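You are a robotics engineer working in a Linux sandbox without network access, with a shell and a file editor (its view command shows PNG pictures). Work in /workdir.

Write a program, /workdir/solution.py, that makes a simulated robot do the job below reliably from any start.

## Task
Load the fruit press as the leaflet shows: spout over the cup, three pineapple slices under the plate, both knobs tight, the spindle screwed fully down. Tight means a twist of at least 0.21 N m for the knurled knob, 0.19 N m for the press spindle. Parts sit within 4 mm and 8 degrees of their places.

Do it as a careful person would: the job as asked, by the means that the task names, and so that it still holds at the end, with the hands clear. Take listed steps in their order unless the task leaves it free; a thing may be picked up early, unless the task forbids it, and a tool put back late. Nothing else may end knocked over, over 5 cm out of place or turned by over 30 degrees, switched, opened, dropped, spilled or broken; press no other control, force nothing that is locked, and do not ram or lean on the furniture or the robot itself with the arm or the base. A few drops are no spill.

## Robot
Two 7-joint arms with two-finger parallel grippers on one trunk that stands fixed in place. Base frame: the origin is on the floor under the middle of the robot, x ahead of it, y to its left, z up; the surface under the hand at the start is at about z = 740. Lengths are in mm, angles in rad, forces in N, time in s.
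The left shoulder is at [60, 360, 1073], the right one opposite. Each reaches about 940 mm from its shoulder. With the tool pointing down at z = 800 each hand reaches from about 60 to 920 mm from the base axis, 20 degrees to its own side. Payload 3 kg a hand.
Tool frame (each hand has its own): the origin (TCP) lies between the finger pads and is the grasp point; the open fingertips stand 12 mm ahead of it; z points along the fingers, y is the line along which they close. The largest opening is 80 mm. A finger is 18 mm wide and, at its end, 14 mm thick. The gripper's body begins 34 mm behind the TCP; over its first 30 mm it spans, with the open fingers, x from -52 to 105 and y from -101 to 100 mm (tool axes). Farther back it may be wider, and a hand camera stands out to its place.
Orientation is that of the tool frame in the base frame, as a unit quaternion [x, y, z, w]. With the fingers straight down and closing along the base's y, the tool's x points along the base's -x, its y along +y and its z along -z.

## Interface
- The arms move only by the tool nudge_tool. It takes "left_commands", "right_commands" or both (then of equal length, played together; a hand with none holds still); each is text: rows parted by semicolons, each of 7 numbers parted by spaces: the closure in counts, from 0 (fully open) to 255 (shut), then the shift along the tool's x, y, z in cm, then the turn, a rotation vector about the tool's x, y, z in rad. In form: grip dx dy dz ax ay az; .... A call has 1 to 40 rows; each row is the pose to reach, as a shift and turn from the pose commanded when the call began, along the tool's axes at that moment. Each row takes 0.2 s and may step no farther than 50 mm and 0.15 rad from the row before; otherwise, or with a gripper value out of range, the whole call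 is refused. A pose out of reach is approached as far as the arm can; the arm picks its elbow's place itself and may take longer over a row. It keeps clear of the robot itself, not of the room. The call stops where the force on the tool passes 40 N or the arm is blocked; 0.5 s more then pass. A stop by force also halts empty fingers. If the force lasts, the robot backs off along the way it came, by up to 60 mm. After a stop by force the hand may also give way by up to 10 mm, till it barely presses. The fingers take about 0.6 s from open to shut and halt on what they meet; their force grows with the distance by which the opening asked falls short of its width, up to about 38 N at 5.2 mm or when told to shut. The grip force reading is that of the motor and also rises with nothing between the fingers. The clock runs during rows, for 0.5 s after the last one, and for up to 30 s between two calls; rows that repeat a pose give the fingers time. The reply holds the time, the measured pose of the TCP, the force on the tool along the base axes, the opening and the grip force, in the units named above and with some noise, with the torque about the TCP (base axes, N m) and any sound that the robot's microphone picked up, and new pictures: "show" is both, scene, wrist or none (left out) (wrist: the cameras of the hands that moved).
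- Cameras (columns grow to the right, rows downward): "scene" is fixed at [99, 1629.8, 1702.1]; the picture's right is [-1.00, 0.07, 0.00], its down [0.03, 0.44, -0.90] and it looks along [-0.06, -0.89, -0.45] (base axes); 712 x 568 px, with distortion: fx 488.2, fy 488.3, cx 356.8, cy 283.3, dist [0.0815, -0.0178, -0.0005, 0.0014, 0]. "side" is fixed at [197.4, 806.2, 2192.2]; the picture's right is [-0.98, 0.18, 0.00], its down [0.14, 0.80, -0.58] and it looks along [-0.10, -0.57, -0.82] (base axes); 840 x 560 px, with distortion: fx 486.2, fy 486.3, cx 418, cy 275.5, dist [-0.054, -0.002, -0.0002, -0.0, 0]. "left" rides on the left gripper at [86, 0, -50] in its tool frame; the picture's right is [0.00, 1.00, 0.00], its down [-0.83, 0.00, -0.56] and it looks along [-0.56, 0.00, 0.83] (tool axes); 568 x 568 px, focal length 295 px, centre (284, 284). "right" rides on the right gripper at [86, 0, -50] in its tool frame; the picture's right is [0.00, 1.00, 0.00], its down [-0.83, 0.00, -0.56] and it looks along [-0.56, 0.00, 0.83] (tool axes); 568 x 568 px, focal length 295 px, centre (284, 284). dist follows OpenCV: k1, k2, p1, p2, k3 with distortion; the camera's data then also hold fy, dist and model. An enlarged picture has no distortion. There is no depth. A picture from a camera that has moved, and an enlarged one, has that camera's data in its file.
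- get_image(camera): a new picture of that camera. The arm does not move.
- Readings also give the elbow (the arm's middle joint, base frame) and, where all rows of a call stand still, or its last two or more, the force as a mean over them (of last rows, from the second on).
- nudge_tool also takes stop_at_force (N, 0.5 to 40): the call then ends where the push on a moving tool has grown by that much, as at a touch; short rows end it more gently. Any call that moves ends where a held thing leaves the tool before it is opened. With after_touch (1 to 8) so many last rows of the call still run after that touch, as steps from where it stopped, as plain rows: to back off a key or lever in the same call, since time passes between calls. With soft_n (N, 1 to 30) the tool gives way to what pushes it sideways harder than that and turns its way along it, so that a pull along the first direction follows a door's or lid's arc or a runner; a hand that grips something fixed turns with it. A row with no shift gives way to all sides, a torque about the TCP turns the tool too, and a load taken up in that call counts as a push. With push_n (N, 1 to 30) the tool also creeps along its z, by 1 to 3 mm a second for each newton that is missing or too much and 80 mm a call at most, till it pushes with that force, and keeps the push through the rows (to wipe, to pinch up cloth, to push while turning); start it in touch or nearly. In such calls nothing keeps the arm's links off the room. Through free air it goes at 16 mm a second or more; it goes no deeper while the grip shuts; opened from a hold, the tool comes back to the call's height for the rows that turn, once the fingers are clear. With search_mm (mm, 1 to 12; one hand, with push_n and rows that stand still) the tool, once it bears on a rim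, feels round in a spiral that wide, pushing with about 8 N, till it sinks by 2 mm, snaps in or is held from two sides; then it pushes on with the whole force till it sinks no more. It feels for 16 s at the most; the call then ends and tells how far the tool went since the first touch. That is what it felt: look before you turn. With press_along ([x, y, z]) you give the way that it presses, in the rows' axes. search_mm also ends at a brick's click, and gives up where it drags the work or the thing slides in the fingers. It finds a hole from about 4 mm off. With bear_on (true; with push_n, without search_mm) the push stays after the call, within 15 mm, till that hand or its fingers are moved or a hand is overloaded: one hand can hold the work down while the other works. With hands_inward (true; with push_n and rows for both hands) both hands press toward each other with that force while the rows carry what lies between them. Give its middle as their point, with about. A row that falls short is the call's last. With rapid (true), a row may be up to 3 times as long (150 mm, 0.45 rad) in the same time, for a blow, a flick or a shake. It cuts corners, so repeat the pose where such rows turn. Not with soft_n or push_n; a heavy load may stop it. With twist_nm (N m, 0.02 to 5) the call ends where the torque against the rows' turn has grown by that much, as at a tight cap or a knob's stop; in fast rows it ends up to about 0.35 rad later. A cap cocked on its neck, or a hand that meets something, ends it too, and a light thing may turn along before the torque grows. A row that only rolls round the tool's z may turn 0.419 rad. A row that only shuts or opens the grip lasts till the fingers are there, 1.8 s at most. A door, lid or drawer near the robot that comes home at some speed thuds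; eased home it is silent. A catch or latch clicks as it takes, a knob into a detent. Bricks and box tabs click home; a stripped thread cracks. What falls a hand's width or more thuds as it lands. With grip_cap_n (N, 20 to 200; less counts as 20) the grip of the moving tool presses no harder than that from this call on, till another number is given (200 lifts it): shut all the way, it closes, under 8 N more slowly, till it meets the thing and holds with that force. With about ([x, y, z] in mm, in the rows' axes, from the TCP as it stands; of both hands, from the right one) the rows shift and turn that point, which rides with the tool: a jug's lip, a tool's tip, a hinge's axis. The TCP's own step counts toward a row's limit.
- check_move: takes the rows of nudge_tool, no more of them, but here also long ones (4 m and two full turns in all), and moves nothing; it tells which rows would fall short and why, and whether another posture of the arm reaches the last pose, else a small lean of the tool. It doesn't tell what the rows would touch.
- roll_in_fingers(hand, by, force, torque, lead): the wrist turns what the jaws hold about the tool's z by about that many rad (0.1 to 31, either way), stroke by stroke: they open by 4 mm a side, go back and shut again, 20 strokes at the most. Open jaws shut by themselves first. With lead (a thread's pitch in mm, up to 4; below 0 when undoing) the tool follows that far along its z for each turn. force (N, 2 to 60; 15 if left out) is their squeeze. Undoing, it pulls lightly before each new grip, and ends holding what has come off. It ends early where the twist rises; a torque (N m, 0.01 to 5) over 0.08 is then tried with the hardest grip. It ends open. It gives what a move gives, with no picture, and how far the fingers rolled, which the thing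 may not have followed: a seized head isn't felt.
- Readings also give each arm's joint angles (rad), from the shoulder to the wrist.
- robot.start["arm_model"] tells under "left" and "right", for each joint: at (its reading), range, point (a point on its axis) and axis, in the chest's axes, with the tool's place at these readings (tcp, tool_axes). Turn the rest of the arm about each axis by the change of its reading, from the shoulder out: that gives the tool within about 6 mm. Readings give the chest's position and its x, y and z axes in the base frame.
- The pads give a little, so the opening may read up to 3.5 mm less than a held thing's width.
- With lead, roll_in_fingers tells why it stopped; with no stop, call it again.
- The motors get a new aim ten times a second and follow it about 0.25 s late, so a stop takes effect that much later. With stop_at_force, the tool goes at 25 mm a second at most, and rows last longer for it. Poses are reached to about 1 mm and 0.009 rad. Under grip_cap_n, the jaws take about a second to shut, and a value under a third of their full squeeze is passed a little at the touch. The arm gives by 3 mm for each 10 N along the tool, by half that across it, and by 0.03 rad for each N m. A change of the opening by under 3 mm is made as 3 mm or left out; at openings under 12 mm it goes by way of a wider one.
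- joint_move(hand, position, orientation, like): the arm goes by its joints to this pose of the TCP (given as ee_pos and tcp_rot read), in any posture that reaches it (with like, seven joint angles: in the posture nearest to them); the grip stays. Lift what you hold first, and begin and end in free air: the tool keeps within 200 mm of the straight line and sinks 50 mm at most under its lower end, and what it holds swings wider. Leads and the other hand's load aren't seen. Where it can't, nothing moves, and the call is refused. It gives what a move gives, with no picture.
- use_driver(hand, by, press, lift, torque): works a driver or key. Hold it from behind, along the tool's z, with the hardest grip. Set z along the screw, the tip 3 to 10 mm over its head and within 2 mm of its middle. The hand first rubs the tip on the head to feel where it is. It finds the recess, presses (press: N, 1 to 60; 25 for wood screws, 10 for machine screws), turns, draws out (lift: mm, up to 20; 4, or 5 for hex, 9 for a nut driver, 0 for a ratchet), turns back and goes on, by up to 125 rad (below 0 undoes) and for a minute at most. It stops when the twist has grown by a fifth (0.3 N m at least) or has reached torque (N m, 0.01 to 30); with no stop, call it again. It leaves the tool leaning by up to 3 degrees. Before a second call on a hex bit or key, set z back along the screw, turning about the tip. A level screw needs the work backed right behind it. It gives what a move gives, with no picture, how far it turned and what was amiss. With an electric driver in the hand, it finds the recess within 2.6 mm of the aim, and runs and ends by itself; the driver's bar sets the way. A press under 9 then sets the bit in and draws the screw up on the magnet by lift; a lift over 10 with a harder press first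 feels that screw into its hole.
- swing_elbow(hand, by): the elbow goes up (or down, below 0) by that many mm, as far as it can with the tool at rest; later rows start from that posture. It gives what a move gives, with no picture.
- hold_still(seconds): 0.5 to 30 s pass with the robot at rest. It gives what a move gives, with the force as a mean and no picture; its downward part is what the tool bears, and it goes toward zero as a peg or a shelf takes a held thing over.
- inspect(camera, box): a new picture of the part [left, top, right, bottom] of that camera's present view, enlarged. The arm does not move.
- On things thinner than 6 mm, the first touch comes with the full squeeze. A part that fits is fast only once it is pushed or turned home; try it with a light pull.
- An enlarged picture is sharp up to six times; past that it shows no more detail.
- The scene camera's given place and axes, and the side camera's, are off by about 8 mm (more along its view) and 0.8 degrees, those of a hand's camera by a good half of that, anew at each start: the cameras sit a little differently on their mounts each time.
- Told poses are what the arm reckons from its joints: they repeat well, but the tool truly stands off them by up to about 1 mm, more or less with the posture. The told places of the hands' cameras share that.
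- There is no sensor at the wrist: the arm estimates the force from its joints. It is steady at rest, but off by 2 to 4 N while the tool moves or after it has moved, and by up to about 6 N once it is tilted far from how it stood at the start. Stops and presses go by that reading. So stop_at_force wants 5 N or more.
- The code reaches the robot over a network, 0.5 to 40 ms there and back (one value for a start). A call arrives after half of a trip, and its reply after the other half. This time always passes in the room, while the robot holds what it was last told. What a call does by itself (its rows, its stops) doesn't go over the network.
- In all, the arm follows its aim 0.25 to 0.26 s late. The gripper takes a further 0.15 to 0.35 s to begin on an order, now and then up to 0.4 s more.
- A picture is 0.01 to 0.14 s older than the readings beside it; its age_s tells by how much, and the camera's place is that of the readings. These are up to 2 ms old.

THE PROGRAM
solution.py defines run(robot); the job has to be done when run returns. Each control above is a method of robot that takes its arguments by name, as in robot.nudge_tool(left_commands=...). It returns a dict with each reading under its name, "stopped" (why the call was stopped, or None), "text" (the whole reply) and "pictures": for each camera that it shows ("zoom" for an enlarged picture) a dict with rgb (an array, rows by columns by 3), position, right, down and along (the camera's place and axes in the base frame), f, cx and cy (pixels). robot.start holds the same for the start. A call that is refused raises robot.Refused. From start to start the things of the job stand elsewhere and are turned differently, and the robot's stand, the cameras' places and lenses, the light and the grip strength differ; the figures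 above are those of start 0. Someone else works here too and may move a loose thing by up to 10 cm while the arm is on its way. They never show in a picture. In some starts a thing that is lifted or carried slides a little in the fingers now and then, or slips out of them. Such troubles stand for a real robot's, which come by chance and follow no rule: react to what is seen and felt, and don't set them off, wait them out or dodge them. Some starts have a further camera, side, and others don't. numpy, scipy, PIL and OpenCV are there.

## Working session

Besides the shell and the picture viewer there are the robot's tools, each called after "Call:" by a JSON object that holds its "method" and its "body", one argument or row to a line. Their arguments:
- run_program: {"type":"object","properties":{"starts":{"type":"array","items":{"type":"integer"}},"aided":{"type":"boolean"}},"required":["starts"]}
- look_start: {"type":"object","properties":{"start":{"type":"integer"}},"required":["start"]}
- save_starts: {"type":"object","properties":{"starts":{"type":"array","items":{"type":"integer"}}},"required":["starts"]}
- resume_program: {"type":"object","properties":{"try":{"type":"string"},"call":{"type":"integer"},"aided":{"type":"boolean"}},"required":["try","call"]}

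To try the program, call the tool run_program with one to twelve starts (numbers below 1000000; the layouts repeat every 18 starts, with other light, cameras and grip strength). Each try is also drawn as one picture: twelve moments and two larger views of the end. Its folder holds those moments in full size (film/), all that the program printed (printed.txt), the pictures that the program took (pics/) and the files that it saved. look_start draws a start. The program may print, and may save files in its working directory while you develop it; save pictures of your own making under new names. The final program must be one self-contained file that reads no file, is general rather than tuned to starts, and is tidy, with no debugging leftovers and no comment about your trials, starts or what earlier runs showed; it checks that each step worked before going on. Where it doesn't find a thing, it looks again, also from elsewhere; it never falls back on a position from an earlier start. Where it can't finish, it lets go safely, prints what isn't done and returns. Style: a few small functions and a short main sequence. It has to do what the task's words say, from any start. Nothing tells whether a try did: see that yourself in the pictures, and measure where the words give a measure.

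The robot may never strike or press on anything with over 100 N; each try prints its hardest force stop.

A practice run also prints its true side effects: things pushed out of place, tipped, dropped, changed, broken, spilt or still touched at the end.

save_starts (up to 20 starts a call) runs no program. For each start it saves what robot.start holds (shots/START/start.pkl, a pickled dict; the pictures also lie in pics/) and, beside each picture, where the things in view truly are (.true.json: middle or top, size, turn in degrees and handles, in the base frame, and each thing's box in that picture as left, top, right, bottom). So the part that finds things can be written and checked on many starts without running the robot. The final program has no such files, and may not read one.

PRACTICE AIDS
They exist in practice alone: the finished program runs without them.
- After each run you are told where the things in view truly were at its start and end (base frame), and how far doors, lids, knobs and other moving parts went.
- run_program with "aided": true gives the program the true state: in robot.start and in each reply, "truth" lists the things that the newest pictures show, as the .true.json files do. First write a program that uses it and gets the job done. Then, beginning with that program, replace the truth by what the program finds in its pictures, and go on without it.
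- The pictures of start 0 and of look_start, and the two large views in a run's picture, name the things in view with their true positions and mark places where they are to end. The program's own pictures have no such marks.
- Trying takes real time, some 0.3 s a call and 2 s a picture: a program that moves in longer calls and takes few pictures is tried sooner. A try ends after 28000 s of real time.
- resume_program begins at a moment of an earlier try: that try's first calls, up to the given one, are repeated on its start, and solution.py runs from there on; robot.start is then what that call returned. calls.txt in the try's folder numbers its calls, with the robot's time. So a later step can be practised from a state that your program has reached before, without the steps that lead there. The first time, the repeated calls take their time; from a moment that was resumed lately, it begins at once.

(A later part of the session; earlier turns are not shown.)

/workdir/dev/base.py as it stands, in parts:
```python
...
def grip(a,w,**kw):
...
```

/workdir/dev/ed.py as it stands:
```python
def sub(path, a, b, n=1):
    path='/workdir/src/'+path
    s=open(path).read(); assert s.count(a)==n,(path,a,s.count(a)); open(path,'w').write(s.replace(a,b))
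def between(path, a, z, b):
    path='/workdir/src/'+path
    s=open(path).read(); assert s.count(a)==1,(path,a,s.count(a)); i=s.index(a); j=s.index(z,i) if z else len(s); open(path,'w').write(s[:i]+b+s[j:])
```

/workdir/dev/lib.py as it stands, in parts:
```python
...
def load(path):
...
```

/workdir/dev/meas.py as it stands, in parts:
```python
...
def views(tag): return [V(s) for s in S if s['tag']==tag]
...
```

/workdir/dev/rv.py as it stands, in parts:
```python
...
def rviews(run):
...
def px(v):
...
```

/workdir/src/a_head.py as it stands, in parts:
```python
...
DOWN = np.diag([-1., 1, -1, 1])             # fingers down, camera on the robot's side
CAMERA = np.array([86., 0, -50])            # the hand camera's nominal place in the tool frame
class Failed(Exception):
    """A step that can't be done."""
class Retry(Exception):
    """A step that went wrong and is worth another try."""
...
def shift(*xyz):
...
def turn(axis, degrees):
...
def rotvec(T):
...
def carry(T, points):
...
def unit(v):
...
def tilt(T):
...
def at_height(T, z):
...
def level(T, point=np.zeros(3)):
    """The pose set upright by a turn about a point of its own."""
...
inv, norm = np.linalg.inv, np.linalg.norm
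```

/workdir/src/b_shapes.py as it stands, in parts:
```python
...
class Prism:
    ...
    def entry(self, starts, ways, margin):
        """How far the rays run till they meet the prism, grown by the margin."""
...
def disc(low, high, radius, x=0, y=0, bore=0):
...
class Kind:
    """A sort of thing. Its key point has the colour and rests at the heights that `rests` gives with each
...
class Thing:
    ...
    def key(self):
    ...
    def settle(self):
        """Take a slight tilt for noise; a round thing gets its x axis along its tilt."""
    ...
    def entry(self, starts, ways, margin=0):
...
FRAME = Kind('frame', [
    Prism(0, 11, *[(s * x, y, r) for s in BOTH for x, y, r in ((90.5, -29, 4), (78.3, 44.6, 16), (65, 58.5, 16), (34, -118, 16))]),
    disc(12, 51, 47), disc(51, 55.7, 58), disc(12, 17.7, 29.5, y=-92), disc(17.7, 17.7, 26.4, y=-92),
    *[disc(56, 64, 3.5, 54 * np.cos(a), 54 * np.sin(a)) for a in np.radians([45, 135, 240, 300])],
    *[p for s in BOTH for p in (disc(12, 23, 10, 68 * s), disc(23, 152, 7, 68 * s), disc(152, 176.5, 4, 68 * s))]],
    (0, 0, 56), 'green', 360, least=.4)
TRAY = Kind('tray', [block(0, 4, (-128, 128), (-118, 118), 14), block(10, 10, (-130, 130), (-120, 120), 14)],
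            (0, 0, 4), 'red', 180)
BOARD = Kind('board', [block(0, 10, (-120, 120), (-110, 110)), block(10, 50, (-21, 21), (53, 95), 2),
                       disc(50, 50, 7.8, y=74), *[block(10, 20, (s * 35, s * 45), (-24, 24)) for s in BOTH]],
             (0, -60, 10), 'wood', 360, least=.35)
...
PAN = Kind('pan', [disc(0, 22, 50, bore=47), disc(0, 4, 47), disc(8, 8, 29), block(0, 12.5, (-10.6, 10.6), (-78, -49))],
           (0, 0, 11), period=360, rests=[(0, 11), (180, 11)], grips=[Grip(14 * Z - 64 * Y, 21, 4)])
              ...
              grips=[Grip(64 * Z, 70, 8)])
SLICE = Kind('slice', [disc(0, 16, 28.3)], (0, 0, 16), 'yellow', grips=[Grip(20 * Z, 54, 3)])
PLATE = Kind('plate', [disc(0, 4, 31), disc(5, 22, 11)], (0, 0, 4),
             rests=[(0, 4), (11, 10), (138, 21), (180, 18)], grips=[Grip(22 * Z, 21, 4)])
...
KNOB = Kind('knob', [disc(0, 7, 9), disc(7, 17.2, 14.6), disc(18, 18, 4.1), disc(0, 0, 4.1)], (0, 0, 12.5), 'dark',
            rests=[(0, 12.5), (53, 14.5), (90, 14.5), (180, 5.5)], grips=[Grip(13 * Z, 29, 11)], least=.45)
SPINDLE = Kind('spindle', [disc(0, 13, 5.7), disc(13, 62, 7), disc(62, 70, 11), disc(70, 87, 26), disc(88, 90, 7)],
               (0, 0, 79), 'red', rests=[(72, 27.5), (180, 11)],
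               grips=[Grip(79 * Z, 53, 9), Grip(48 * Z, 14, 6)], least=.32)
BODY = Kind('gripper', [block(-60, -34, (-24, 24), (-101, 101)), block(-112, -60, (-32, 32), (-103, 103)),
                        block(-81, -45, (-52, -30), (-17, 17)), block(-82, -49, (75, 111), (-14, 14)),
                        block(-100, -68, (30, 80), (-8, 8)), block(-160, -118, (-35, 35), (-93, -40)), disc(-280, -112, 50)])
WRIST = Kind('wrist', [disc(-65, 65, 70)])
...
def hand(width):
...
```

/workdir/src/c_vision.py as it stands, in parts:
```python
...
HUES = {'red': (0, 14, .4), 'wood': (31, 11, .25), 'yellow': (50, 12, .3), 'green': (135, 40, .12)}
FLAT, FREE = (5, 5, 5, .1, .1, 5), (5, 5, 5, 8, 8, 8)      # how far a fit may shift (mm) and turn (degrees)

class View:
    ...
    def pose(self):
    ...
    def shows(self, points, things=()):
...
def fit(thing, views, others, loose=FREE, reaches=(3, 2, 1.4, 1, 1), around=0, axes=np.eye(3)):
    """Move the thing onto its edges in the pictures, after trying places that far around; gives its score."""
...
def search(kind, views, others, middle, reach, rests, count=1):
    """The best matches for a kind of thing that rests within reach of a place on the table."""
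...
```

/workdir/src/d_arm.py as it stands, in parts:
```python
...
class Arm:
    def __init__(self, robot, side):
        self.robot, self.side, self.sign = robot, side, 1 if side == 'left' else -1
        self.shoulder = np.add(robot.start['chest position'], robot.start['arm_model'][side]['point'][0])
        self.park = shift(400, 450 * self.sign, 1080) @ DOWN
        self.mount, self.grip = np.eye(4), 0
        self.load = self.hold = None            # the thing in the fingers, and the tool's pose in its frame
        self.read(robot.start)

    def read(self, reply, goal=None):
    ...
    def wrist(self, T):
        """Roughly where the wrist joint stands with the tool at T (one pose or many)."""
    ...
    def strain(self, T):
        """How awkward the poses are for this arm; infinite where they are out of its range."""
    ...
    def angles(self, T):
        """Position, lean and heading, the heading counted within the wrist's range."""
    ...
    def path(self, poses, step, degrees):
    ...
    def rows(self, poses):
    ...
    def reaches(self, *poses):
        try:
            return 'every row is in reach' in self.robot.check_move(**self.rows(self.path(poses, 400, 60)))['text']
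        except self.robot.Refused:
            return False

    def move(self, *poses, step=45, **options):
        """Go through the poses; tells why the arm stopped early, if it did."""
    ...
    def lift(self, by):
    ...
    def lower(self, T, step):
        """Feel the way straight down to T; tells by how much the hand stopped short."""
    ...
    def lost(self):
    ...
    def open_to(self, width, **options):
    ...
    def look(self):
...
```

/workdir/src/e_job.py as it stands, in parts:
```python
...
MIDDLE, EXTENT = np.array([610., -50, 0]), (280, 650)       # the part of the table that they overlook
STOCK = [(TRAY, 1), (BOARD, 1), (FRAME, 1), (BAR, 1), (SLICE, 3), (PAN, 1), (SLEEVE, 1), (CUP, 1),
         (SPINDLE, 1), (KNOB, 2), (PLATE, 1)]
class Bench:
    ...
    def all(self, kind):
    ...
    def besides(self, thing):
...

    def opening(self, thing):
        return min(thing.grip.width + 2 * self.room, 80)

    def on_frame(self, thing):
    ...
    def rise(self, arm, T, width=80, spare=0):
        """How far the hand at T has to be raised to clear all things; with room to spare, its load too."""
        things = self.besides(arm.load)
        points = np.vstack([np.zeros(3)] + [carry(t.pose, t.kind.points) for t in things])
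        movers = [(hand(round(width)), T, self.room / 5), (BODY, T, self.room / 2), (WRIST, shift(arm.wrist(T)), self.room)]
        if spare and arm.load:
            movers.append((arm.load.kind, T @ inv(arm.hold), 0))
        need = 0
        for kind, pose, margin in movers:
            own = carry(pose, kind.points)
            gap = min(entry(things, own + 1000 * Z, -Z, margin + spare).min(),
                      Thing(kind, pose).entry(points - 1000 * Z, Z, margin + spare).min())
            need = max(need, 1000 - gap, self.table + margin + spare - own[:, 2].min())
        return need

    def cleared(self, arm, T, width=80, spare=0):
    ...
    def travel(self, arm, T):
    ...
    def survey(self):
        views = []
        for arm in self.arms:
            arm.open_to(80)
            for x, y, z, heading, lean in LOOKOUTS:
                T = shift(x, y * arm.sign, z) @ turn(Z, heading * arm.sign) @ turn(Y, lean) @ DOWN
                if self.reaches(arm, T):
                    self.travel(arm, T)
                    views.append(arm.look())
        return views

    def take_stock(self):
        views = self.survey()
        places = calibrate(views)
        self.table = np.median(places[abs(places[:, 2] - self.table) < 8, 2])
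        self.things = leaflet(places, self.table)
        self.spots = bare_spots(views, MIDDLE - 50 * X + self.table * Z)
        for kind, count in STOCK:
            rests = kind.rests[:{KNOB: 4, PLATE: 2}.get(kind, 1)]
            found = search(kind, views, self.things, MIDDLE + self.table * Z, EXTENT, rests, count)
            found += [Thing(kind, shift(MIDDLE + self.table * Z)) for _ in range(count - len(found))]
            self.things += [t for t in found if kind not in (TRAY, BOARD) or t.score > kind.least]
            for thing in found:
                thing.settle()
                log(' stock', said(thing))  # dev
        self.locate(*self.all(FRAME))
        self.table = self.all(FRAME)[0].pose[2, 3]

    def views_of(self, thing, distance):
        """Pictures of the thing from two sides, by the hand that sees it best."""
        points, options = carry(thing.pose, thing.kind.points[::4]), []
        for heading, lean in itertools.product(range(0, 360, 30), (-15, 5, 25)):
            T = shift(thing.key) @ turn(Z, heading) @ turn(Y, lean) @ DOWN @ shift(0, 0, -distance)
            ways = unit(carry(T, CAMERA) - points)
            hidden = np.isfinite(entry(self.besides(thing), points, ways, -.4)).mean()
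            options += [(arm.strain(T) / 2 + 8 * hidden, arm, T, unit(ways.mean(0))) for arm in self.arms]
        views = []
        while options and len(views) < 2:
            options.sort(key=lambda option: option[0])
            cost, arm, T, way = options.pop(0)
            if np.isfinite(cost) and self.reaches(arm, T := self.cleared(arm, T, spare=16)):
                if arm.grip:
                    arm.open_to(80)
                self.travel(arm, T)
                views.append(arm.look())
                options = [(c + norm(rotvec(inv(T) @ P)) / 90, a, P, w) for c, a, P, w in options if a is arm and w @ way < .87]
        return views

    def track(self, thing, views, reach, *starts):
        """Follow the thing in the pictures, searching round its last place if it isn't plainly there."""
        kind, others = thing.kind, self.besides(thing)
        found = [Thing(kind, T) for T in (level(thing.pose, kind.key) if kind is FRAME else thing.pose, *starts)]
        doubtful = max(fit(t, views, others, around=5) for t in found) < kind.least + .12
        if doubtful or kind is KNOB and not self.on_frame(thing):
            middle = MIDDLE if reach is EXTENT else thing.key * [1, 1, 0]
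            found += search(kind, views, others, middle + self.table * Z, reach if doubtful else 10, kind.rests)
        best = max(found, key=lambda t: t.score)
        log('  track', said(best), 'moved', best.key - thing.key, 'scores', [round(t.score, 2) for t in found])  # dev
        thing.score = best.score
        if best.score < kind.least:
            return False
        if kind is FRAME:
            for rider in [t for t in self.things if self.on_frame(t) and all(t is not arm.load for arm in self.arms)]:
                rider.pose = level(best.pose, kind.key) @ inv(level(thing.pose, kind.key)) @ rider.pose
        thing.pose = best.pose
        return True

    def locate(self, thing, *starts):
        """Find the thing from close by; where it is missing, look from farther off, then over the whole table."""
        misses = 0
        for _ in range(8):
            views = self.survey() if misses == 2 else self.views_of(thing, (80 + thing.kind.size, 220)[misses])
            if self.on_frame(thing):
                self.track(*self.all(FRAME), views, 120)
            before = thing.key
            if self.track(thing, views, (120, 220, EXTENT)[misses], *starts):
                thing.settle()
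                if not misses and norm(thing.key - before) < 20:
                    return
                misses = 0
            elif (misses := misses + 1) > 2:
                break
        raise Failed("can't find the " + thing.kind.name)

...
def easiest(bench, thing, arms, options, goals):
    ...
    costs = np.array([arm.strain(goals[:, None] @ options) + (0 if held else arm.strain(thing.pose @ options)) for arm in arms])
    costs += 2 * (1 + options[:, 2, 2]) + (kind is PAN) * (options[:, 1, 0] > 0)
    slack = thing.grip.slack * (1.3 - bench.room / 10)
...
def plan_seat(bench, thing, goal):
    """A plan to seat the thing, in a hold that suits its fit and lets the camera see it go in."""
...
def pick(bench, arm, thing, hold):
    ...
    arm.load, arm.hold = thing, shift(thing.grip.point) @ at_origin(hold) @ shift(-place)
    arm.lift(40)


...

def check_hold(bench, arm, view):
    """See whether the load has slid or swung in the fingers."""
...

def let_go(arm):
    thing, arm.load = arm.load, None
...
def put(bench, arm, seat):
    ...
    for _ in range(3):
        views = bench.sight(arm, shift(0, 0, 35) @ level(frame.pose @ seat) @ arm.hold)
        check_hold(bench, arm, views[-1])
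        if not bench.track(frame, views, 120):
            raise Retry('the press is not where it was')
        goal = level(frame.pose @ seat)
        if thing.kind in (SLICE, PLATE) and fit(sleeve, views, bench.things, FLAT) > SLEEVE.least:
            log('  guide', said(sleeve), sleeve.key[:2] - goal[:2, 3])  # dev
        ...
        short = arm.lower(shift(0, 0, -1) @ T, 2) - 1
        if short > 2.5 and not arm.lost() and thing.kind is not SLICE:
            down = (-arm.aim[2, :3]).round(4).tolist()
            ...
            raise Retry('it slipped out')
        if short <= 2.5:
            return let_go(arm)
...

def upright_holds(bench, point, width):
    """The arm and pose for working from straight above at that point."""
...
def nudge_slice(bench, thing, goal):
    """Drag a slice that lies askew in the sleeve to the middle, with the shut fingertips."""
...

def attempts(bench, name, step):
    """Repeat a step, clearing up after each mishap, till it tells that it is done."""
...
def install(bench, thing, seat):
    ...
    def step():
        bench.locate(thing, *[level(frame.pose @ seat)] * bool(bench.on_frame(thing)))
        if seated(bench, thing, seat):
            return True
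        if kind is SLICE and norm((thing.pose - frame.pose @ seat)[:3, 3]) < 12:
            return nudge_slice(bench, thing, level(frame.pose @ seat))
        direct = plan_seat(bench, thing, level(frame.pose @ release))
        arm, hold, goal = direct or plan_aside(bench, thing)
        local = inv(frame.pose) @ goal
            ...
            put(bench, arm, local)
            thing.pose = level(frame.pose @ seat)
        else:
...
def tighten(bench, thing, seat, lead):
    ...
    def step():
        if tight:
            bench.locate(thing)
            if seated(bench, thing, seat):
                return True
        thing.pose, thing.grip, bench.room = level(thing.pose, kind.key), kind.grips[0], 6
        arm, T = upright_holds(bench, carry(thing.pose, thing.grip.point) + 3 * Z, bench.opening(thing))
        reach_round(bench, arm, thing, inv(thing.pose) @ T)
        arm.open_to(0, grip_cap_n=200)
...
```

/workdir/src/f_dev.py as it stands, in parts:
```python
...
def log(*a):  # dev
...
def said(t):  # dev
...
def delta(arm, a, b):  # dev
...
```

View /workdir/pics/o.png

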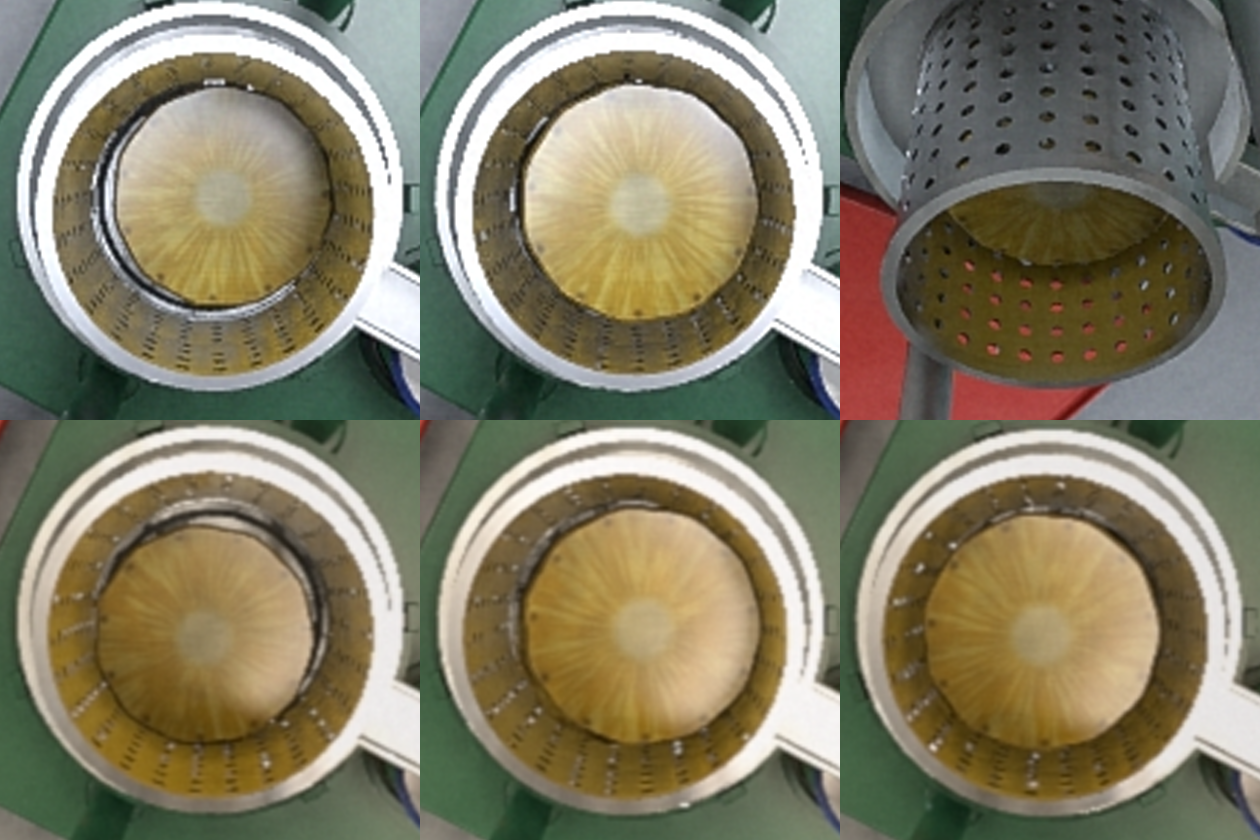

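```bash
cd /workdir && export OMP_NUM_THREADS=1; cat > dev/q1.py <<'E'
from rv import *
K={'old':SLICE,'core':Kind('slice',[disc(0,16.5,28.3),disc(16.6,16.6,7.3)],(0,0,16.5)),'top':Kind('slice',[disc(16,16.5,28.3),disc(16.6,16.6,7.3)],(0,0,16.5))}
for run,pairs in (('016_start0',[(289,292),(304,307),(335,338),(370,373),(385,388),(417,420),(464,467)]),('016_start1',None)):
    V={v.n:v for v in rviews(run)}; ns=sorted(V)
    if pairs is None: pairs=[(ns[ns.index(n)-1],n) for n in (206,241,255,269,283,297)]
    for p in pairs:
        vs=[px(V[n]) for n in p]; th=vs[-1].things
        s=max((t for t in th if t.kind is SLICE),key=lambda t:t.key[2]); o=[t for t in th if t is not s]
        fr=[t for t in th if t.kind is FRAME][0]; layer=round((s.key[2]-820)/17)
        tr=max((x for x in vs[0].d['truth'] if 'slice' in x['name']),key=lambda x:x['centre'][2])['centre']
        out=[]
        for k in K.values():
          for vv in (vs,vs[:1]):
            t=Thing(k,level(fr.pose@shift(0,0,64+17*layer))); fit(t,vv,o,(5,5,.1,.1,.1,1),(1.5,1,1),around=5); out.append('%.2f %s'%(t.score,(t.key-tr)[:2].round(1)))
        print(p,tr[2],' | '.join(out).replace('  ',' '))
E
python3 dev/q1.py
```

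```text
(289, 292) 812.0 0.59 [-0.1 0. ] | 0.62 [-0.3 0.4] | 0.61 [-0.  0.4] | 0.62 [-0.  0.5] | 0.63 [-0.1 0.4] | 0.67 [-0.3 0.5]
(304, 307) 812.0 0.52 [-0.6 1.2] | 0.55 [-0.6 1.3] | 0.55 [-0.5 1.2] | 0.57 [-0.5 1.3] | 0.57 [-0.5 1.2] | 0.60 [-0.5 1.3]
(335, 338) 812.0 0.53 [1.2 1.4] | 0.57 [-0.4 1.9] | 0.55 [-0.6 1.1] | 0.58 [-0.7 1.1] | 0.57 [-0.7 1.1] | 0.61 [-0.7 1.1]
(370, 373) 829.0 0.73 [0.1 0.8] | 0.71 [0. 0.9] | 0.71 [0.2 1. ] | 0.70 [0.1 1. ] | 0.75 [0.2 0.9] | 0.75 [0.1 0.9]
(385, 388) 829.0 0.68 [0.4 0.4] | 0.64 [0.3 0.3] | 0.68 [0.4 0.5] | 0.64 [0.3 0.3] | 0.72 [0.4 0.5] | 0.68 [0.3 0.3]
(417, 420) 829.0 0.55 [0.8 0.9] | 0.55 [0.7 1. ] | 0.59 [0.7 0.8] | 0.59 [0.7 0.8] | 0.60 [0.8 0.9] | 0.61 [0.7 0.9]
(464, 467) 829.0 0.63 [0.6 0.6] | 0.65 [0.7 0.4] | 0.65 [0.6 0.4] | 0.67 [0.7 0.3] | 0.67 [0.7 0.5] | 0.71 [0.7 0.3]
(203, 206) 812.0 0.66 [3.3 1.9] | 0.73 [1.2 0.8] | 0.62 [ 0.1 -1.3] | 0.66 [1.2 0.7] | 0.65 [-0. -1.3] | 0.74 [1.2 0.7]
(238, 241) 829.0 0.68 [-0.8 -0.1] | 0.75 [0.1 0.1] | 0.69 [ 0. -0.] | 0.73 [0.2 0. ] | 0.72 [0. 0.] | 0.79 [0.1 0. ]
(252, 255) 829.0 0.64 [-0.9 -0.1] | 0.70 [-0.9 -0. ] | 0.64 [-0.8 -0.3] | 0.71 [-0.8 -0.1] | 0.67 [-0.8 -0.2] | 0.75 [-0.9 -0. ]
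(266, 269) 829.0 0.69 [0.1 0. ] | 0.72 [-0.  0.1] | 0.68 [ 0.1 -0. ] | 0.71 [0. 0.] | 0.72 [ 0.1 -0. ] | 0.76 [0. 0.1]
(280, 283) 829.0 0.67 [ 0.5 -0.3] | 0.71 [0.1 0.6] | 0.68 [ 0.4 -0.3] | 0.71 [0.1 0.6] | 0.71 [ 0.4 -0.3] | 0.76 [0.1 0.6]
(294, 297) 829.0 0.69 [ 0.3 -0.6] | 0.64 [-0. -0.7] | 0.70 [ 0.2 -0.5] | 0.68 [ 0.2 -0.6] | 0.73 [ 0.2 -0.6] | 0.71 [ 0.1 -0.7]
```

```bash
cd /workdir && export OMP_NUM_THREADS=1; python3 - <<'E'
import sys; sys.path.insert(0,'dev')
from ed import *
sub('b_shapes.py',"[disc(0, 16, 28.3)], (0, 0, 16)","[disc(0, 16.5, 28.3), disc(16.6, 16.6, 7.3)], (0, 0, 16.5)")
sub('c_vision.py',"FLAT, FREE = (5, 5, 5, .1, .1, 5), (5, 5, 5, 8, 8, 8)      # how far a fit may shift (mm) and turn (degrees)",
"# How far a fit may shift a thing (mm) and turn it (degrees).\nLYING, FLAT, FREE = (5, 5, .1, .1, .1, 5), (5, 5, 5, .1, .1, 5), (5, 5, 5, 8, 8, 8)")
sub('d_arm.py',"""        self.load = self.hold = None            # the thing in the fingers, and the tool's pose in its frame
""","""        self.load = self.hold = None            # the thing in the fingers, and the tool's pose in its frame
        self.seeming = None                     # the load's pose in the tool's frame, as the camera has it
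""")
sub('d_arm.py',"""            return 'every row is in reach' in self.robot.check_move(**self.rows(self.path(poses, 400, 60)))['text']
""","""            text = self.robot.check_move(**self.rows(self.path(poses, 400, 60)))['text']
            if 'every row is in reach' not in text: print(self.side, 'from', self.angles(self.aim), 'to', self.angles(poses[-1]), '%.1f' % self.strain(poses[-1]), len(self.path(poses, 400, 60)), text, file=open('reach.txt', 'a'))  # dev
            return 'every row is in reach' in text
""")
sub('e_job.py',"STOCK = [(TRAY, 1), (BOARD, 1), (FRAME, 1),","STOCK = [(FRAME, 1), (TRAY, 1), (BOARD, 1),")
sub('e_job.py',"""        movers = [(hand(round(width)), T, self.room / 5), (BODY, T, self.room / 2), (WRIST, shift(arm.wrist(T)), self.room)]
""","""        movers = [(BODY, T, self.room / 2), (WRIST, shift(arm.wrist(T)), self.room)]
        if width is not None:
            movers.append((hand(round(width)), T, self.room / 5))
""")
between('e_job.py',"        for kind, count in STOCK:","    def views_of",'''        for kind, count in STOCK:
            rests = kind.rests[:{KNOB: 4, PLATE: 2}.get(kind, 1)]
            found = search(kind, views, self.things, MIDDLE + self.table * Z, EXTENT, rests, count)
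            found += [Thing(kind, shift(MIDDLE + self.table * Z)) for _ in range(count - len(found))]
            for thing in found:
                thing.settle()
                if kind is FRAME and thing.score > kind.least:
                    self.table = thing.pose[2, 3]
                if kind in (TRAY, BOARD):
                    thing.pose = at_height(thing.pose, self.table)
                    fit(thing, views, self.things, LYING, around=8)
                log(' stock', said(thing))  # dev
            self.things += [t for t in found if kind not in (TRAY, BOARD) or t.score > kind.least]
        frame, = self.all(FRAME)
        self.locate(frame)
        for thing in self.besides(frame):
            thing.pose = shift(0, 0, frame.pose[2, 3] - self.table) @ thing.pose
        self.table = frame.pose[2, 3]

''')
between('e_job.py',"        points, options = carry(thing.pose, thing.kind.points[::4]), []","        views = []\n        while",'''        points, options = carry(thing.pose, thing.kind.points[::3]), []
        for heading, lean in itertools.product(range(0, 360, 30), (-10, 10, 35)):
            T = shift(thing.key) @ turn(Z, heading) @ turn(Y, lean) @ DOWN @ shift(0, 0, -distance)
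            ways = unit(carry(T, CAMERA) - points)
            hidden = np.isfinite(entry(self.besides(thing), points, ways, -.4))[np.isinf(thing.entry(points, ways, -.4))]
            options += [(arm.strain(T) / 2 + 12 * hidden.mean(), arm, T, unit(ways.mean(0))) for arm in self.arms]
''')
sub('e_job.py',"w @ way < .87]","w @ way < .92]")
between('e_job.py',"    def track(self","        if doubtful or",'''    def track(self, thing, views, reach, seat=None):
        """Follow the thing in the pictures, searching round its last place if it isn't plainly there."""
        kind, others = thing.kind, self.besides(thing)
        found = [Thing(kind, level(thing.pose, kind.key) if kind is FRAME else thing.pose)]
        fit(found[0], views, others, around=5)
        if seat is not None:
            found.append(Thing(kind, seat))
            found[1].score = fit(found[1], views, others, LYING, (1.5, 1, 1), around=5) + .1
        doubtful = max(t.score for t in found) < kind.least + .12
''')
sub('e_job.py',"def locate(self, thing, *starts):","def locate(self, thing, seat=None):")
sub('e_job.py',"""            if self.on_frame(thing):
                self.track(*self.all(FRAME), views, 120)
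            before = thing.key
            if self.track(thing, views, (120, 220, EXTENT)[misses], *starts):
""","""            likely = None
            if seat is not None and self.on_frame(thing) and self.track(*self.all(FRAME), views, 120):
                likely = self.place(seat)
            before = thing.key
            if self.track(thing, views, (120, 220, EXTENT)[misses], likely):
""")
sub('e_job.py',"""    def opening(self, thing):""",'''    def place(self, seat):
        """The pose of a seat that is given in the frame's axes."""
        return level(self.all(FRAME)[0].pose @ seat)

    def opening(self, thing):''')
sub('e_job.py',"(kind is PAN) * (options[:, 1, 0] > 0)","8 * (kind is PAN) * (options[:, 1, 0] > 0)")
between('e_job.py',"    arm.lift(40)\n","def let_go",'''    arm.seeming = inv(arm.pose) @ in_fingers(arm, arm.look(), arm.pose @ inv(arm.hold), (0,)).pose
    arm.lift(40)


def at_origin(T):
    return shift(-T[:3, 3]) @ T


def in_fingers(arm, view, pose, drops):
    """The load as the picture has it, free to have slid down and swung between the fingers."""
    found = [Thing(arm.load.kind, shift(0, 0, -drop) @ pose) for drop in drops]
    for t in found:
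        fit(t, [view], [], (4, .5, 4, 1, 8, .5), (4, 3, 2, 1.4, 1, 1), axes=arm.pose[:3, :3])
    return max(found, key=lambda t: t.score)


def check_hold(arm, view):
    """See whether the load has moved in the fingers since it was taken."""
    if arm.lost():
        raise Retry('it slipped out')
    same = Thing(arm.load.kind, arm.pose @ arm.seeming)
    best = in_fingers(arm, view, same.pose, (0, 4, 8))
    fit(same, [view], [], (.2,) * 6, (1, 1))
    log('  hold same %.2f best %.2f' % (same.score, best.score), 'moved', delta(arm, best, same), 'bias', delta(arm, same, arm.load)[[0, 2, 4]], 'w', arm.width, said(arm.load))  # dev
    if best.score > same.score + .06:
        arm.load.pose = best.pose @ inv(arm.seeming) @ inv(arm.hold)
        arm.seeming, arm.hold = inv(arm.pose) @ best.pose, inv(arm.load.pose) @ arm.pose


''')
sub('e_job.py',"check_hold(bench, arm, ","check_hold(arm, ",2)
sub('e_job.py',"shift(0, 0, 35) @ level(frame.pose @ seat) @ arm.hold","shift(0, 0, 35) @ bench.place(seat) @ arm.hold")
sub('e_job.py',"""        if not bench.track(frame, views, 120):
            raise Retry('the press is not where it was')
        goal = level(frame.pose @ seat)
""","""        in_view = views[-1].shows(carry(frame.pose, FRAME.points), [thing]).mean() > .1
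        if in_view and not bench.track(frame, views, 120):
            raise Retry('the press is not where it was')
        goal = bench.place(seat)
""")
sub('e_job.py',"if short > 2.5 and not arm.lost()","if short > 3 and not arm.lost()")
sub('e_job.py',"if short <= 2.5:","if short <= 3:")
between('e_job.py',"def upright_holds","def attempts",'''def from_above(bench, point, width):
    """The arm and pose for working straight down at that point, if there are any."""
    poses = np.array([shift(point) @ turn(Z, way) @ DOWN for way in range(0, 360, 15)])
    for cost, a, i in sorted((c, a, i) for a, arm in enumerate(bench.arms) for i, c in enumerate(arm.strain(poses))):
        arm = bench.arms[a]
        if np.isfinite(cost) and bench.rise(arm, poses[i], width) < 1 and bench.reaches(arm, poses[i]):
            return arm, poses[i]


def centre_slice(bench, thing, seat):
    """Drag a slice that lies to one side of the sleeve to the middle, with the shut fingertips."""
    for _ in range(3):
        by = (bench.place(seat) - thing.pose)[:3, 3] * [1, 1, 0]
        way = norm(by) > 2.5 and from_above(bench, thing.key + by / 2 + 12 * Z, None)
        if not way:
            return
        arm, T = way
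        bench.travel(arm, bench.cleared(arm, shift(-by / 2) @ T, arm.width, 16))
        arm.open_to(0, grip_cap_n=20)
        arm.lower(shift(6 * Z - by / 2) @ T, 5)
        arm.move(shift(-3 * Z - by / 2) @ T, step=1.5, stop_at_force=5)
        arm.move(shift(by) @ arm.pose, step=1)
        arm.lift(70)
        thing.pose = shift(by) @ thing.pose
        bench.locate(thing, seat)


def seated(bench, thing, seat):
    off = inv(bench.place(seat)) @ thing.pose
    miss = carry(off, thing.kind.key) - thing.kind.key
    turned = norm(rotvec(off)) if thing.kind.period else tilt(off)
    log('  seat', thing.kind.name, miss, '%.1f' % turned)  # dev
    across, height, degrees = {SLICE: (8, 5, 12), KNOB: (2.5, 3, 12), SPINDLE: (9, 3, 7)}.get(thing.kind, (3, 3, 5))
    return norm(miss[:2]) < across and abs(miss[2]) < height and turned < degrees


''')
sub('e_job.py',"""        bench.locate(thing, *[level(frame.pose @ seat)] * bool(bench.on_frame(thing)))
        if seated(bench, thing, seat):
            return True
        if kind is SLICE and norm((thing.pose - frame.pose @ seat)[:3, 3]) < 12:
            return nudge_slice(bench, thing, level(frame.pose @ seat))
        direct = plan_seat(bench, thing, level(frame.pose @ release))
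""","""        bench.locate(thing, seat)
        if seated(bench, thing, seat):
            if kind is SLICE:
                centre_slice(bench, thing, seat)
            return True
        direct = plan_seat(bench, thing, bench.place(release))
""")
sub('e_job.py',"thing.pose = level(frame.pose @ seat)","thing.pose = bench.place(seat)")
sub('e_job.py',"""            bench.locate(thing)
            if seated""","""            bench.locate(thing, seat)
            if seated""")
sub('e_job.py',"""        arm, T = upright_holds(bench, carry(thing.pose, thing.grip.point) + 3 * Z, bench.opening(thing))
""","""        way = from_above(bench, carry(thing.pose, thing.grip.point) + 3 * Z, bench.opening(thing))
        if not way:
            raise Failed('no hand reaches down on the ' + kind.name)
        arm, T = way
""")
sub('e_job.py',"[round(t.score, 2) for t in found]","[round(float(t.score), 2) for t in found]")
E
./build.sh; python3 dev/p1.py 7 | cut -c1-150
```

```text
1194 solution.py
== 7 [ 602. -151.  796.] 90
cup t0 3.5s right cost 10.4 room 8 w 51 pick [682. 189. 780.   3. -20.   0.  10.] put [ 694. -151.  788.   10.   17.    0.  150.] 241
pan t0 0.0s right cost 3.5 room 8 w 21 pick [657.  40. 759.   0. -10.   0.   1.] put [ 666. -151.  811.    0.   10.    0.  180.] 2
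sleeve t0 0.0s left cost 1.6 room 8 w 70 pick [742. 149. 808.  -7.  -7.   0. -49.] put [ 602. -151.  864.   -9.   -5.    0.  -60.] 2
slice t0 0.0s right cost 0.7 room 8 w 54 pick [596.  98. 765.  10.  -3.   0.  74.] put [ 602. -151.  885.    9.   -5.    0.   60.] 2
slice t0 0.1s right cost 0.0 room 8 w 54 pick [597.  12. 764.   0.   0.   0.  63.] put [ 602. -151.  884.    0.    0.    0.   60.] 4
slice t0 0.0s right cost 0.0 room 8 w 54 pick [439. 136. 761.   0.   0.   0.  97.] put [ 602. -151.  884.    0.    0.    0.   60.] 2
plate t0 0.0s right cost 0.0 room 8 w 21 pick [ 573. -398.  773.    0.    0.    0.   48.] put [ 602. -151.  877.    0.    0.    0.   60.] 2
crossbar t0 0.1s right cost 2.3 room 8 w 28 pick [ 664. -404.  776.    0.    0.    0.  -93.] put [ 602. -151.  908.    0.    0.    0.   90.] 2
knob t0 0.1s right cost 0.5 room 8 w 29 pick [ 755. -334.  763.    0.    0.    0.   46.] put [ 602. -219.  927.    0.    0.    0.   60.] 2
knob t0 0.1s right cost 0.2 room 8 w 29 pick [ 567. -541.  754.    0.    0.    0.   64.] put [602. -83. 927.   0.   0.   0.  75.] 7
spindle t70 4.2s   no plan | right cost 6.8 room 8 w 14 pick [ 792. -454.  766.   -5.    9.    0.   29.] put [391. -42. 761.  -7.  -4.   0. 120.] 17 |
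```

Call:
{"method": "run_program", "body": {
  "starts": [0,1,4,7,14],
  "aided": true
}}

```text
start 0: the program ran to its end; ended at 1398 s after 624 calls; force stops 0; side effects: none; picture: runs/017_start0/film.png
truly, at the start (base frame, mm): fruit press frame middle [673.0, -36.0, 829.0], turned 1.0 degrees; juice cup middle [725.0, 305.0, 764.0], turned -90.0 degrees; spouted juice pan middle [747.0, 157.0, 755.0], turned -90.0 degrees; perforated sleeve middle [785.0, 265.0, 779.0], turned -90.0 degrees; pineapple slice middle [638.0, 301.0, 752.0], turned -90.0 degrees; pineapple slice middle [502.0, 183.0, 748.0], turned -27.0 degrees; pineapple slice middle [629.0, 161.0, 752.0], turned -163.0 degrees; press plate middle [555.0, -463.0, 757.0], turned 93.0 degrees; press crossbar middle [703.0, -350.0, 770.0], turned -97.0 degrees; knurled knob middle [815.0, -441.0, 754.0], turned -20.0 degrees; knurled knob middle [597.0, -399.0, 759.0], turned 88.0 degrees; press spindle middle [631.0, -241.0, 765.0], turned 100.0 degrees; press parts board middle [703.0, -350.0, 765.0], turned -97.0 degrees; red press tray middle [710.0, 215.0, 745.0], turned -90.0 degrees; fruit press leaflet middle [967.0, -32.0, 873.0], turned -93.0 degrees
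truly, at the end (base frame, mm): fruit press frame middle [673.0, -36.0, 829.0], turned 1.0 degrees; juice cup middle [675.0, -98.0, 772.0], turned -129.0 degrees; spouted juice pan middle [673.0, -21.0, 807.0], turned 1.0 degrees; perforated sleeve middle [674.0, -6.0, 835.0], turned -86.0 degrees; pineapple slice middle [673.0, -6.0, 846.0], turned -83.0 degrees; pineapple slice middle [673.0, -5.0, 829.0], turned -20.0 degrees; pineapple slice middle [674.0, -7.0, 812.0], turned -147.0 degrees; press plate middle [674.0, -7.0, 866.0], turned 128.0 degrees; press crossbar middle [673.0, -6.0, 902.0], turned 1.0 degrees; knurled knob middle [741.0, -5.0, 915.0], turned 41.0 degrees; knurled knob middle [605.0, -7.0, 915.0], turned 109.0 degrees; press spindle middle [673.0, -6.0, 924.0], turned -110.0 degrees
knob: something is in the way; trying again

start 1: the program ran to its end; ended at 1268 s after 575 calls; force stops 0; side effects: none; picture: runs/017_start1/film.png
truly, at the start (base frame, mm): fruit press frame middle [648.0, -180.0, 829.0], turned -90.0 degrees; juice cup middle [675.0, 155.0, 764.0], turned -90.0 degrees; spouted juice pan middle [697.0, 7.0, 755.0], turned -90.0 degrees; perforated sleeve middle [735.0, 115.0, 779.0], turned -90.0 degrees; pineapple slice middle [526.0, 223.0, 748.0], turned -50.0 degrees; pineapple slice middle [412.0, 38.0, 748.0], turned 127.0 degrees; pineapple slice middle [588.0, -21.0, 752.0], turned 10.0 degrees; press plate middle [571.0, -614.0, 751.0], turned -47.0 degrees; press crossbar middle [659.0, -458.0, 770.0], turned -93.0 degrees; knurled knob middle [563.0, -362.0, 759.0], turned -146.0 degrees; knurled knob middle [503.0, -511.0, 749.0], turned 116.0 degrees; press spindle middle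 [760.0, -358.0, 764.0], turned 45.0 degrees; red press tray middle [660.0, 65.0, 745.0], turned -90.0 degrees; press parts board middle [659.0, -458.0, 765.0], turned -93.0 degrees
truly, at the end (base frame, mm): fruit press frame middle [648.0, -180.0, 829.0], turned -90.0 degrees; juice cup middle [586.0, -180.0, 772.0], turned -51.0 degrees; spouted juice pan middle [664.0, -181.0, 807.0], turned -90.0 degrees; perforated sleeve middle [678.0, -180.0, 835.0], turned -64.0 degrees; pineapple slice middle [678.0, -180.0, 846.0], turned -64.0 degrees; pineapple slice middle [678.0, -180.0, 829.0], turned 98.0 degrees; pineapple slice middle [678.0, -181.0, 812.0], turned -15.0 degrees; press plate middle [678.0, -181.0, 866.0], turned -2.0 degrees; press crossbar middle [678.0, -180.0, 902.0], turned -90.0 degrees; knurled knob middle [678.0, -112.0, 915.0], turned -156.0 degrees; knurled knob middle [678.0, -248.0, 915.0], turned 139.0 degrees; press spindle middle [678.0, -180.0, 924.0], turned -124.0 degrees; press parts board middle [659.0, -458.0, 765.0], turned -93.0 degrees

start 4: the program ran to its end; ended at 1319 s after 597 calls; force stops 0; side effects: none; picture: runs/017_start4/film.png
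truly, at the start (base frame, mm): fruit press frame middle [598.0, -50.0, 829.0], turned -91.0 degrees; juice cup middle [721.0, 377.0, 760.0], turned 75.0 degrees; spouted juice pan middle [662.0, 140.0, 755.0], turned -89.0 degrees; perforated sleeve middle [697.0, 248.0, 779.0], turned -89.0 degrees; pineapple slice middle [549.0, 281.0, 752.0], turned -89.0 degrees; pineapple slice middle [392.0, 233.0, 748.0], turned 16.0 degrees; pineapple slice middle [553.0, 109.0, 752.0], turned 11.0 degrees; press plate middle [460.0, -340.0, 757.0], turned 38.0 degrees; press crossbar middle [596.0, -314.0, 770.0], turned -86.0 degrees; knurled knob middle [721.0, -321.0, 749.0], turned 27.0 degrees; knurled knob middle [471.0, -441.0, 754.0], turned -80.0 degrees; press spindle middle [672.0, -234.0, 767.0], turned -118.0 degrees; press parts board middle [596.0, -314.0, 765.0], turned -86.0 degrees; red press tray middle [623.0, 197.0, 745.0], turned -89.0 degrees; fruit press leaflet middle [859.0, -120.0, 873.0], turned -90.0 degrees
truly, at the end (base frame, mm): fruit press frame middle [598.0, -50.0, 829.0], turned -91.0 degrees; juice cup middle [536.0, -49.0, 772.0], turned 84.0 degrees; spouted juice pan middle [614.0, -51.0, 807.0], turned -91.0 degrees; perforated sleeve middle [629.0, -52.0, 835.0], turned -114.0 degrees; pineapple slice middle [629.0, -49.0, 829.0], turned -128.0 degrees; pineapple slice middle [629.0, -52.0, 846.0], turned -17.0 degrees; pineapple slice middle [628.0, -51.0, 812.0], turned -10.0 degrees; press plate middle [628.0, -52.0, 866.0], turned 93.0 degrees; press crossbar middle [629.0, -51.0, 902.0], turned -92.0 degrees; knurled knob middle [630.0, 17.0, 915.0], turned 130.0 degrees; knurled knob middle [626.0, -119.0, 915.0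], turned -66.0 degrees; press spindle middle [629.0, -51.0, 924.0], turned -122.0 degrees; press parts board middle [596.0, -314.0, 765.0], turned -86.0 degrees
sleeve: it is not where it was; trying again

start 7: the program ran to its end; ended at 1354 s after 602 calls; force stops 0; side effects: none; picture: runs/017_start7/film.png
truly, at the start (base frame, mm): fruit press frame middle [632.0, -151.0, 829.0], turned 90.0 degrees; juice cup middle [682.0, 189.0, 764.0], turned -89.0 degrees; spouted juice pan middle [707.0, 41.0, 755.0], turned -89.0 degrees; perforated sleeve middle [743.0, 150.0, 779.0], turned -89.0 degrees; pineapple slice middle [439.0, 136.0, 748.0], turned 165.0 degrees; pineapple slice middle [596.0, 98.0, 752.0], turned -39.0 degrees; pineapple slice middle [597.0, 12.0, 752.0], turned 11.0 degrees; press plate middle [573.0, -398.0, 761.0], turned 131.0 degrees; press crossbar middle [664.0, -403.0, 770.0], turned -93.0 degrees; knurled knob middle [755.0, -333.0, 759.0], turned -55.0 degrees; knurled knob middle [568.0, -541.0, 749.0], turned -28.0 degrees; press spindle middle [795.0, -454.0, 762.0], turned 24.0 degrees; press parts board middle [664.0, -403.0, 765.0], turned -93.0 degrees; red press tray middle [668.0, 99.0, 745.0], turned -89.0 degrees; fruit press leaflet middle [912.0, -140.0, 873.0], turned -92.0 degrees
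truly, at the end (base frame, mm): fruit press frame middle [632.0, -151.0, 829.0], turned 90.0 degrees; juice cup middle [694.0, -151.0, 772.0], turned 48.0 degrees; spouted juice pan middle [616.0, -151.0, 807.0], turned 90.0 degrees; perforated sleeve middle [603.0, -152.0, 835.0], turned -111.0 degrees; pineapple slice middle [602.0, -151.0, 846.0], turned 127.0 degrees; pineapple slice middle [603.0, -149.0, 829.0], turned -50.0 degrees; pineapple slice middle [602.0, -151.0, 812.0], turned -3.0 degrees; press plate middle [603.0, -152.0, 866.0], turned 155.0 degrees; press crossbar middle [603.0, -151.0, 902.0], turned 90.0 degrees; knurled knob middle [602.0, -219.0, 915.0], turned -69.0 degrees; knurled knob middle [602.0, -83.0, 915.0], turned -31.0 degrees; press spindle middle [603.0, -151.0, 924.0], turned -118.0 degrees; press parts board middle [664.0, -403.0, 765.0], turned -93.0 degrees

start 14: the program ran to its end; ended at 1367 s after 1298 calls; force stops 0; side effects: none; picture: runs/017_start14/film.png
truly, at the start (base frame, mm): fruit press frame middle [674.0, -93.0, 829.0], turned -97.0 degrees; juice cup middle [698.0, 265.0, 764.0], turned -91.0 degrees; spouted juice pan middle [717.0, 117.0, 755.0], turned -91.0 degrees; perforated sleeve middle [757.0, 224.0, 779.0], turned -91.0 degrees; pineapple slice middle [596.0, 274.0, 752.0], turned 137.0 degrees; pineapple slice middle [414.0, 131.0, 748.0], turned 151.0 degrees; pineapple slice middle [607.0, 91.0, 752.0], turned 9.0 degrees; press plate middle [507.0, -454.0, 751.0], turned 169.0 degrees; press crossbar middle [656.0, -354.0, 770.0], turned -91.0 degrees; knurled knob middle [717.0, -274.0, 759.0], turned -94.0 degrees; knurled knob middle [629.0, -522.0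, 749.0], turned 72.0 degrees; press spindle middle [602.0, -258.0, 766.0], turned 50.0 degrees; red press tray middle [681.0, 176.0, 745.0], turned -91.0 degrees; press parts board middle [656.0, -354.0, 765.0], turned -91.0 degrees; fruit press leaflet middle [905.0, -210.0, 873.0], turned -90.0 degrees
truly, at the end (base frame, mm): fruit press frame middle [674.0, -93.0, 829.0], turned -97.0 degrees; juice cup middle [613.0, -85.0, 772.0], turned -80.0 degrees; spouted juice pan middle [690.0, -95.0, 807.0], turned -97.0 degrees; perforated sleeve middle [705.0, -96.0, 835.0], turned -146.0 degrees; pineapple slice middle [705.0, -97.0, 846.0], turned 139.0 degrees; pineapple slice middle [705.0, -96.0, 829.0], turned 115.0 degrees; pineapple slice middle [705.0, -96.0, 812.0], turned 14.0 degrees; press plate middle [705.0, -96.0, 866.0], turned -152.0 degrees; press crossbar middle [705.0, -96.0, 902.0], turned -98.0 degrees; knurled knob middle [713.0, -29.0, 915.0], turned -107.0 degrees; knurled knob middle [695.0, -164.0, 915.0], turned -115.0 degrees; press spindle middle [705.0, -96.0, 924.0], turned -138.0 degrees; press parts board middle [656.0, -354.0, 765.0], turned -91.0 degrees
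knob: it is not where it was; trying again
```

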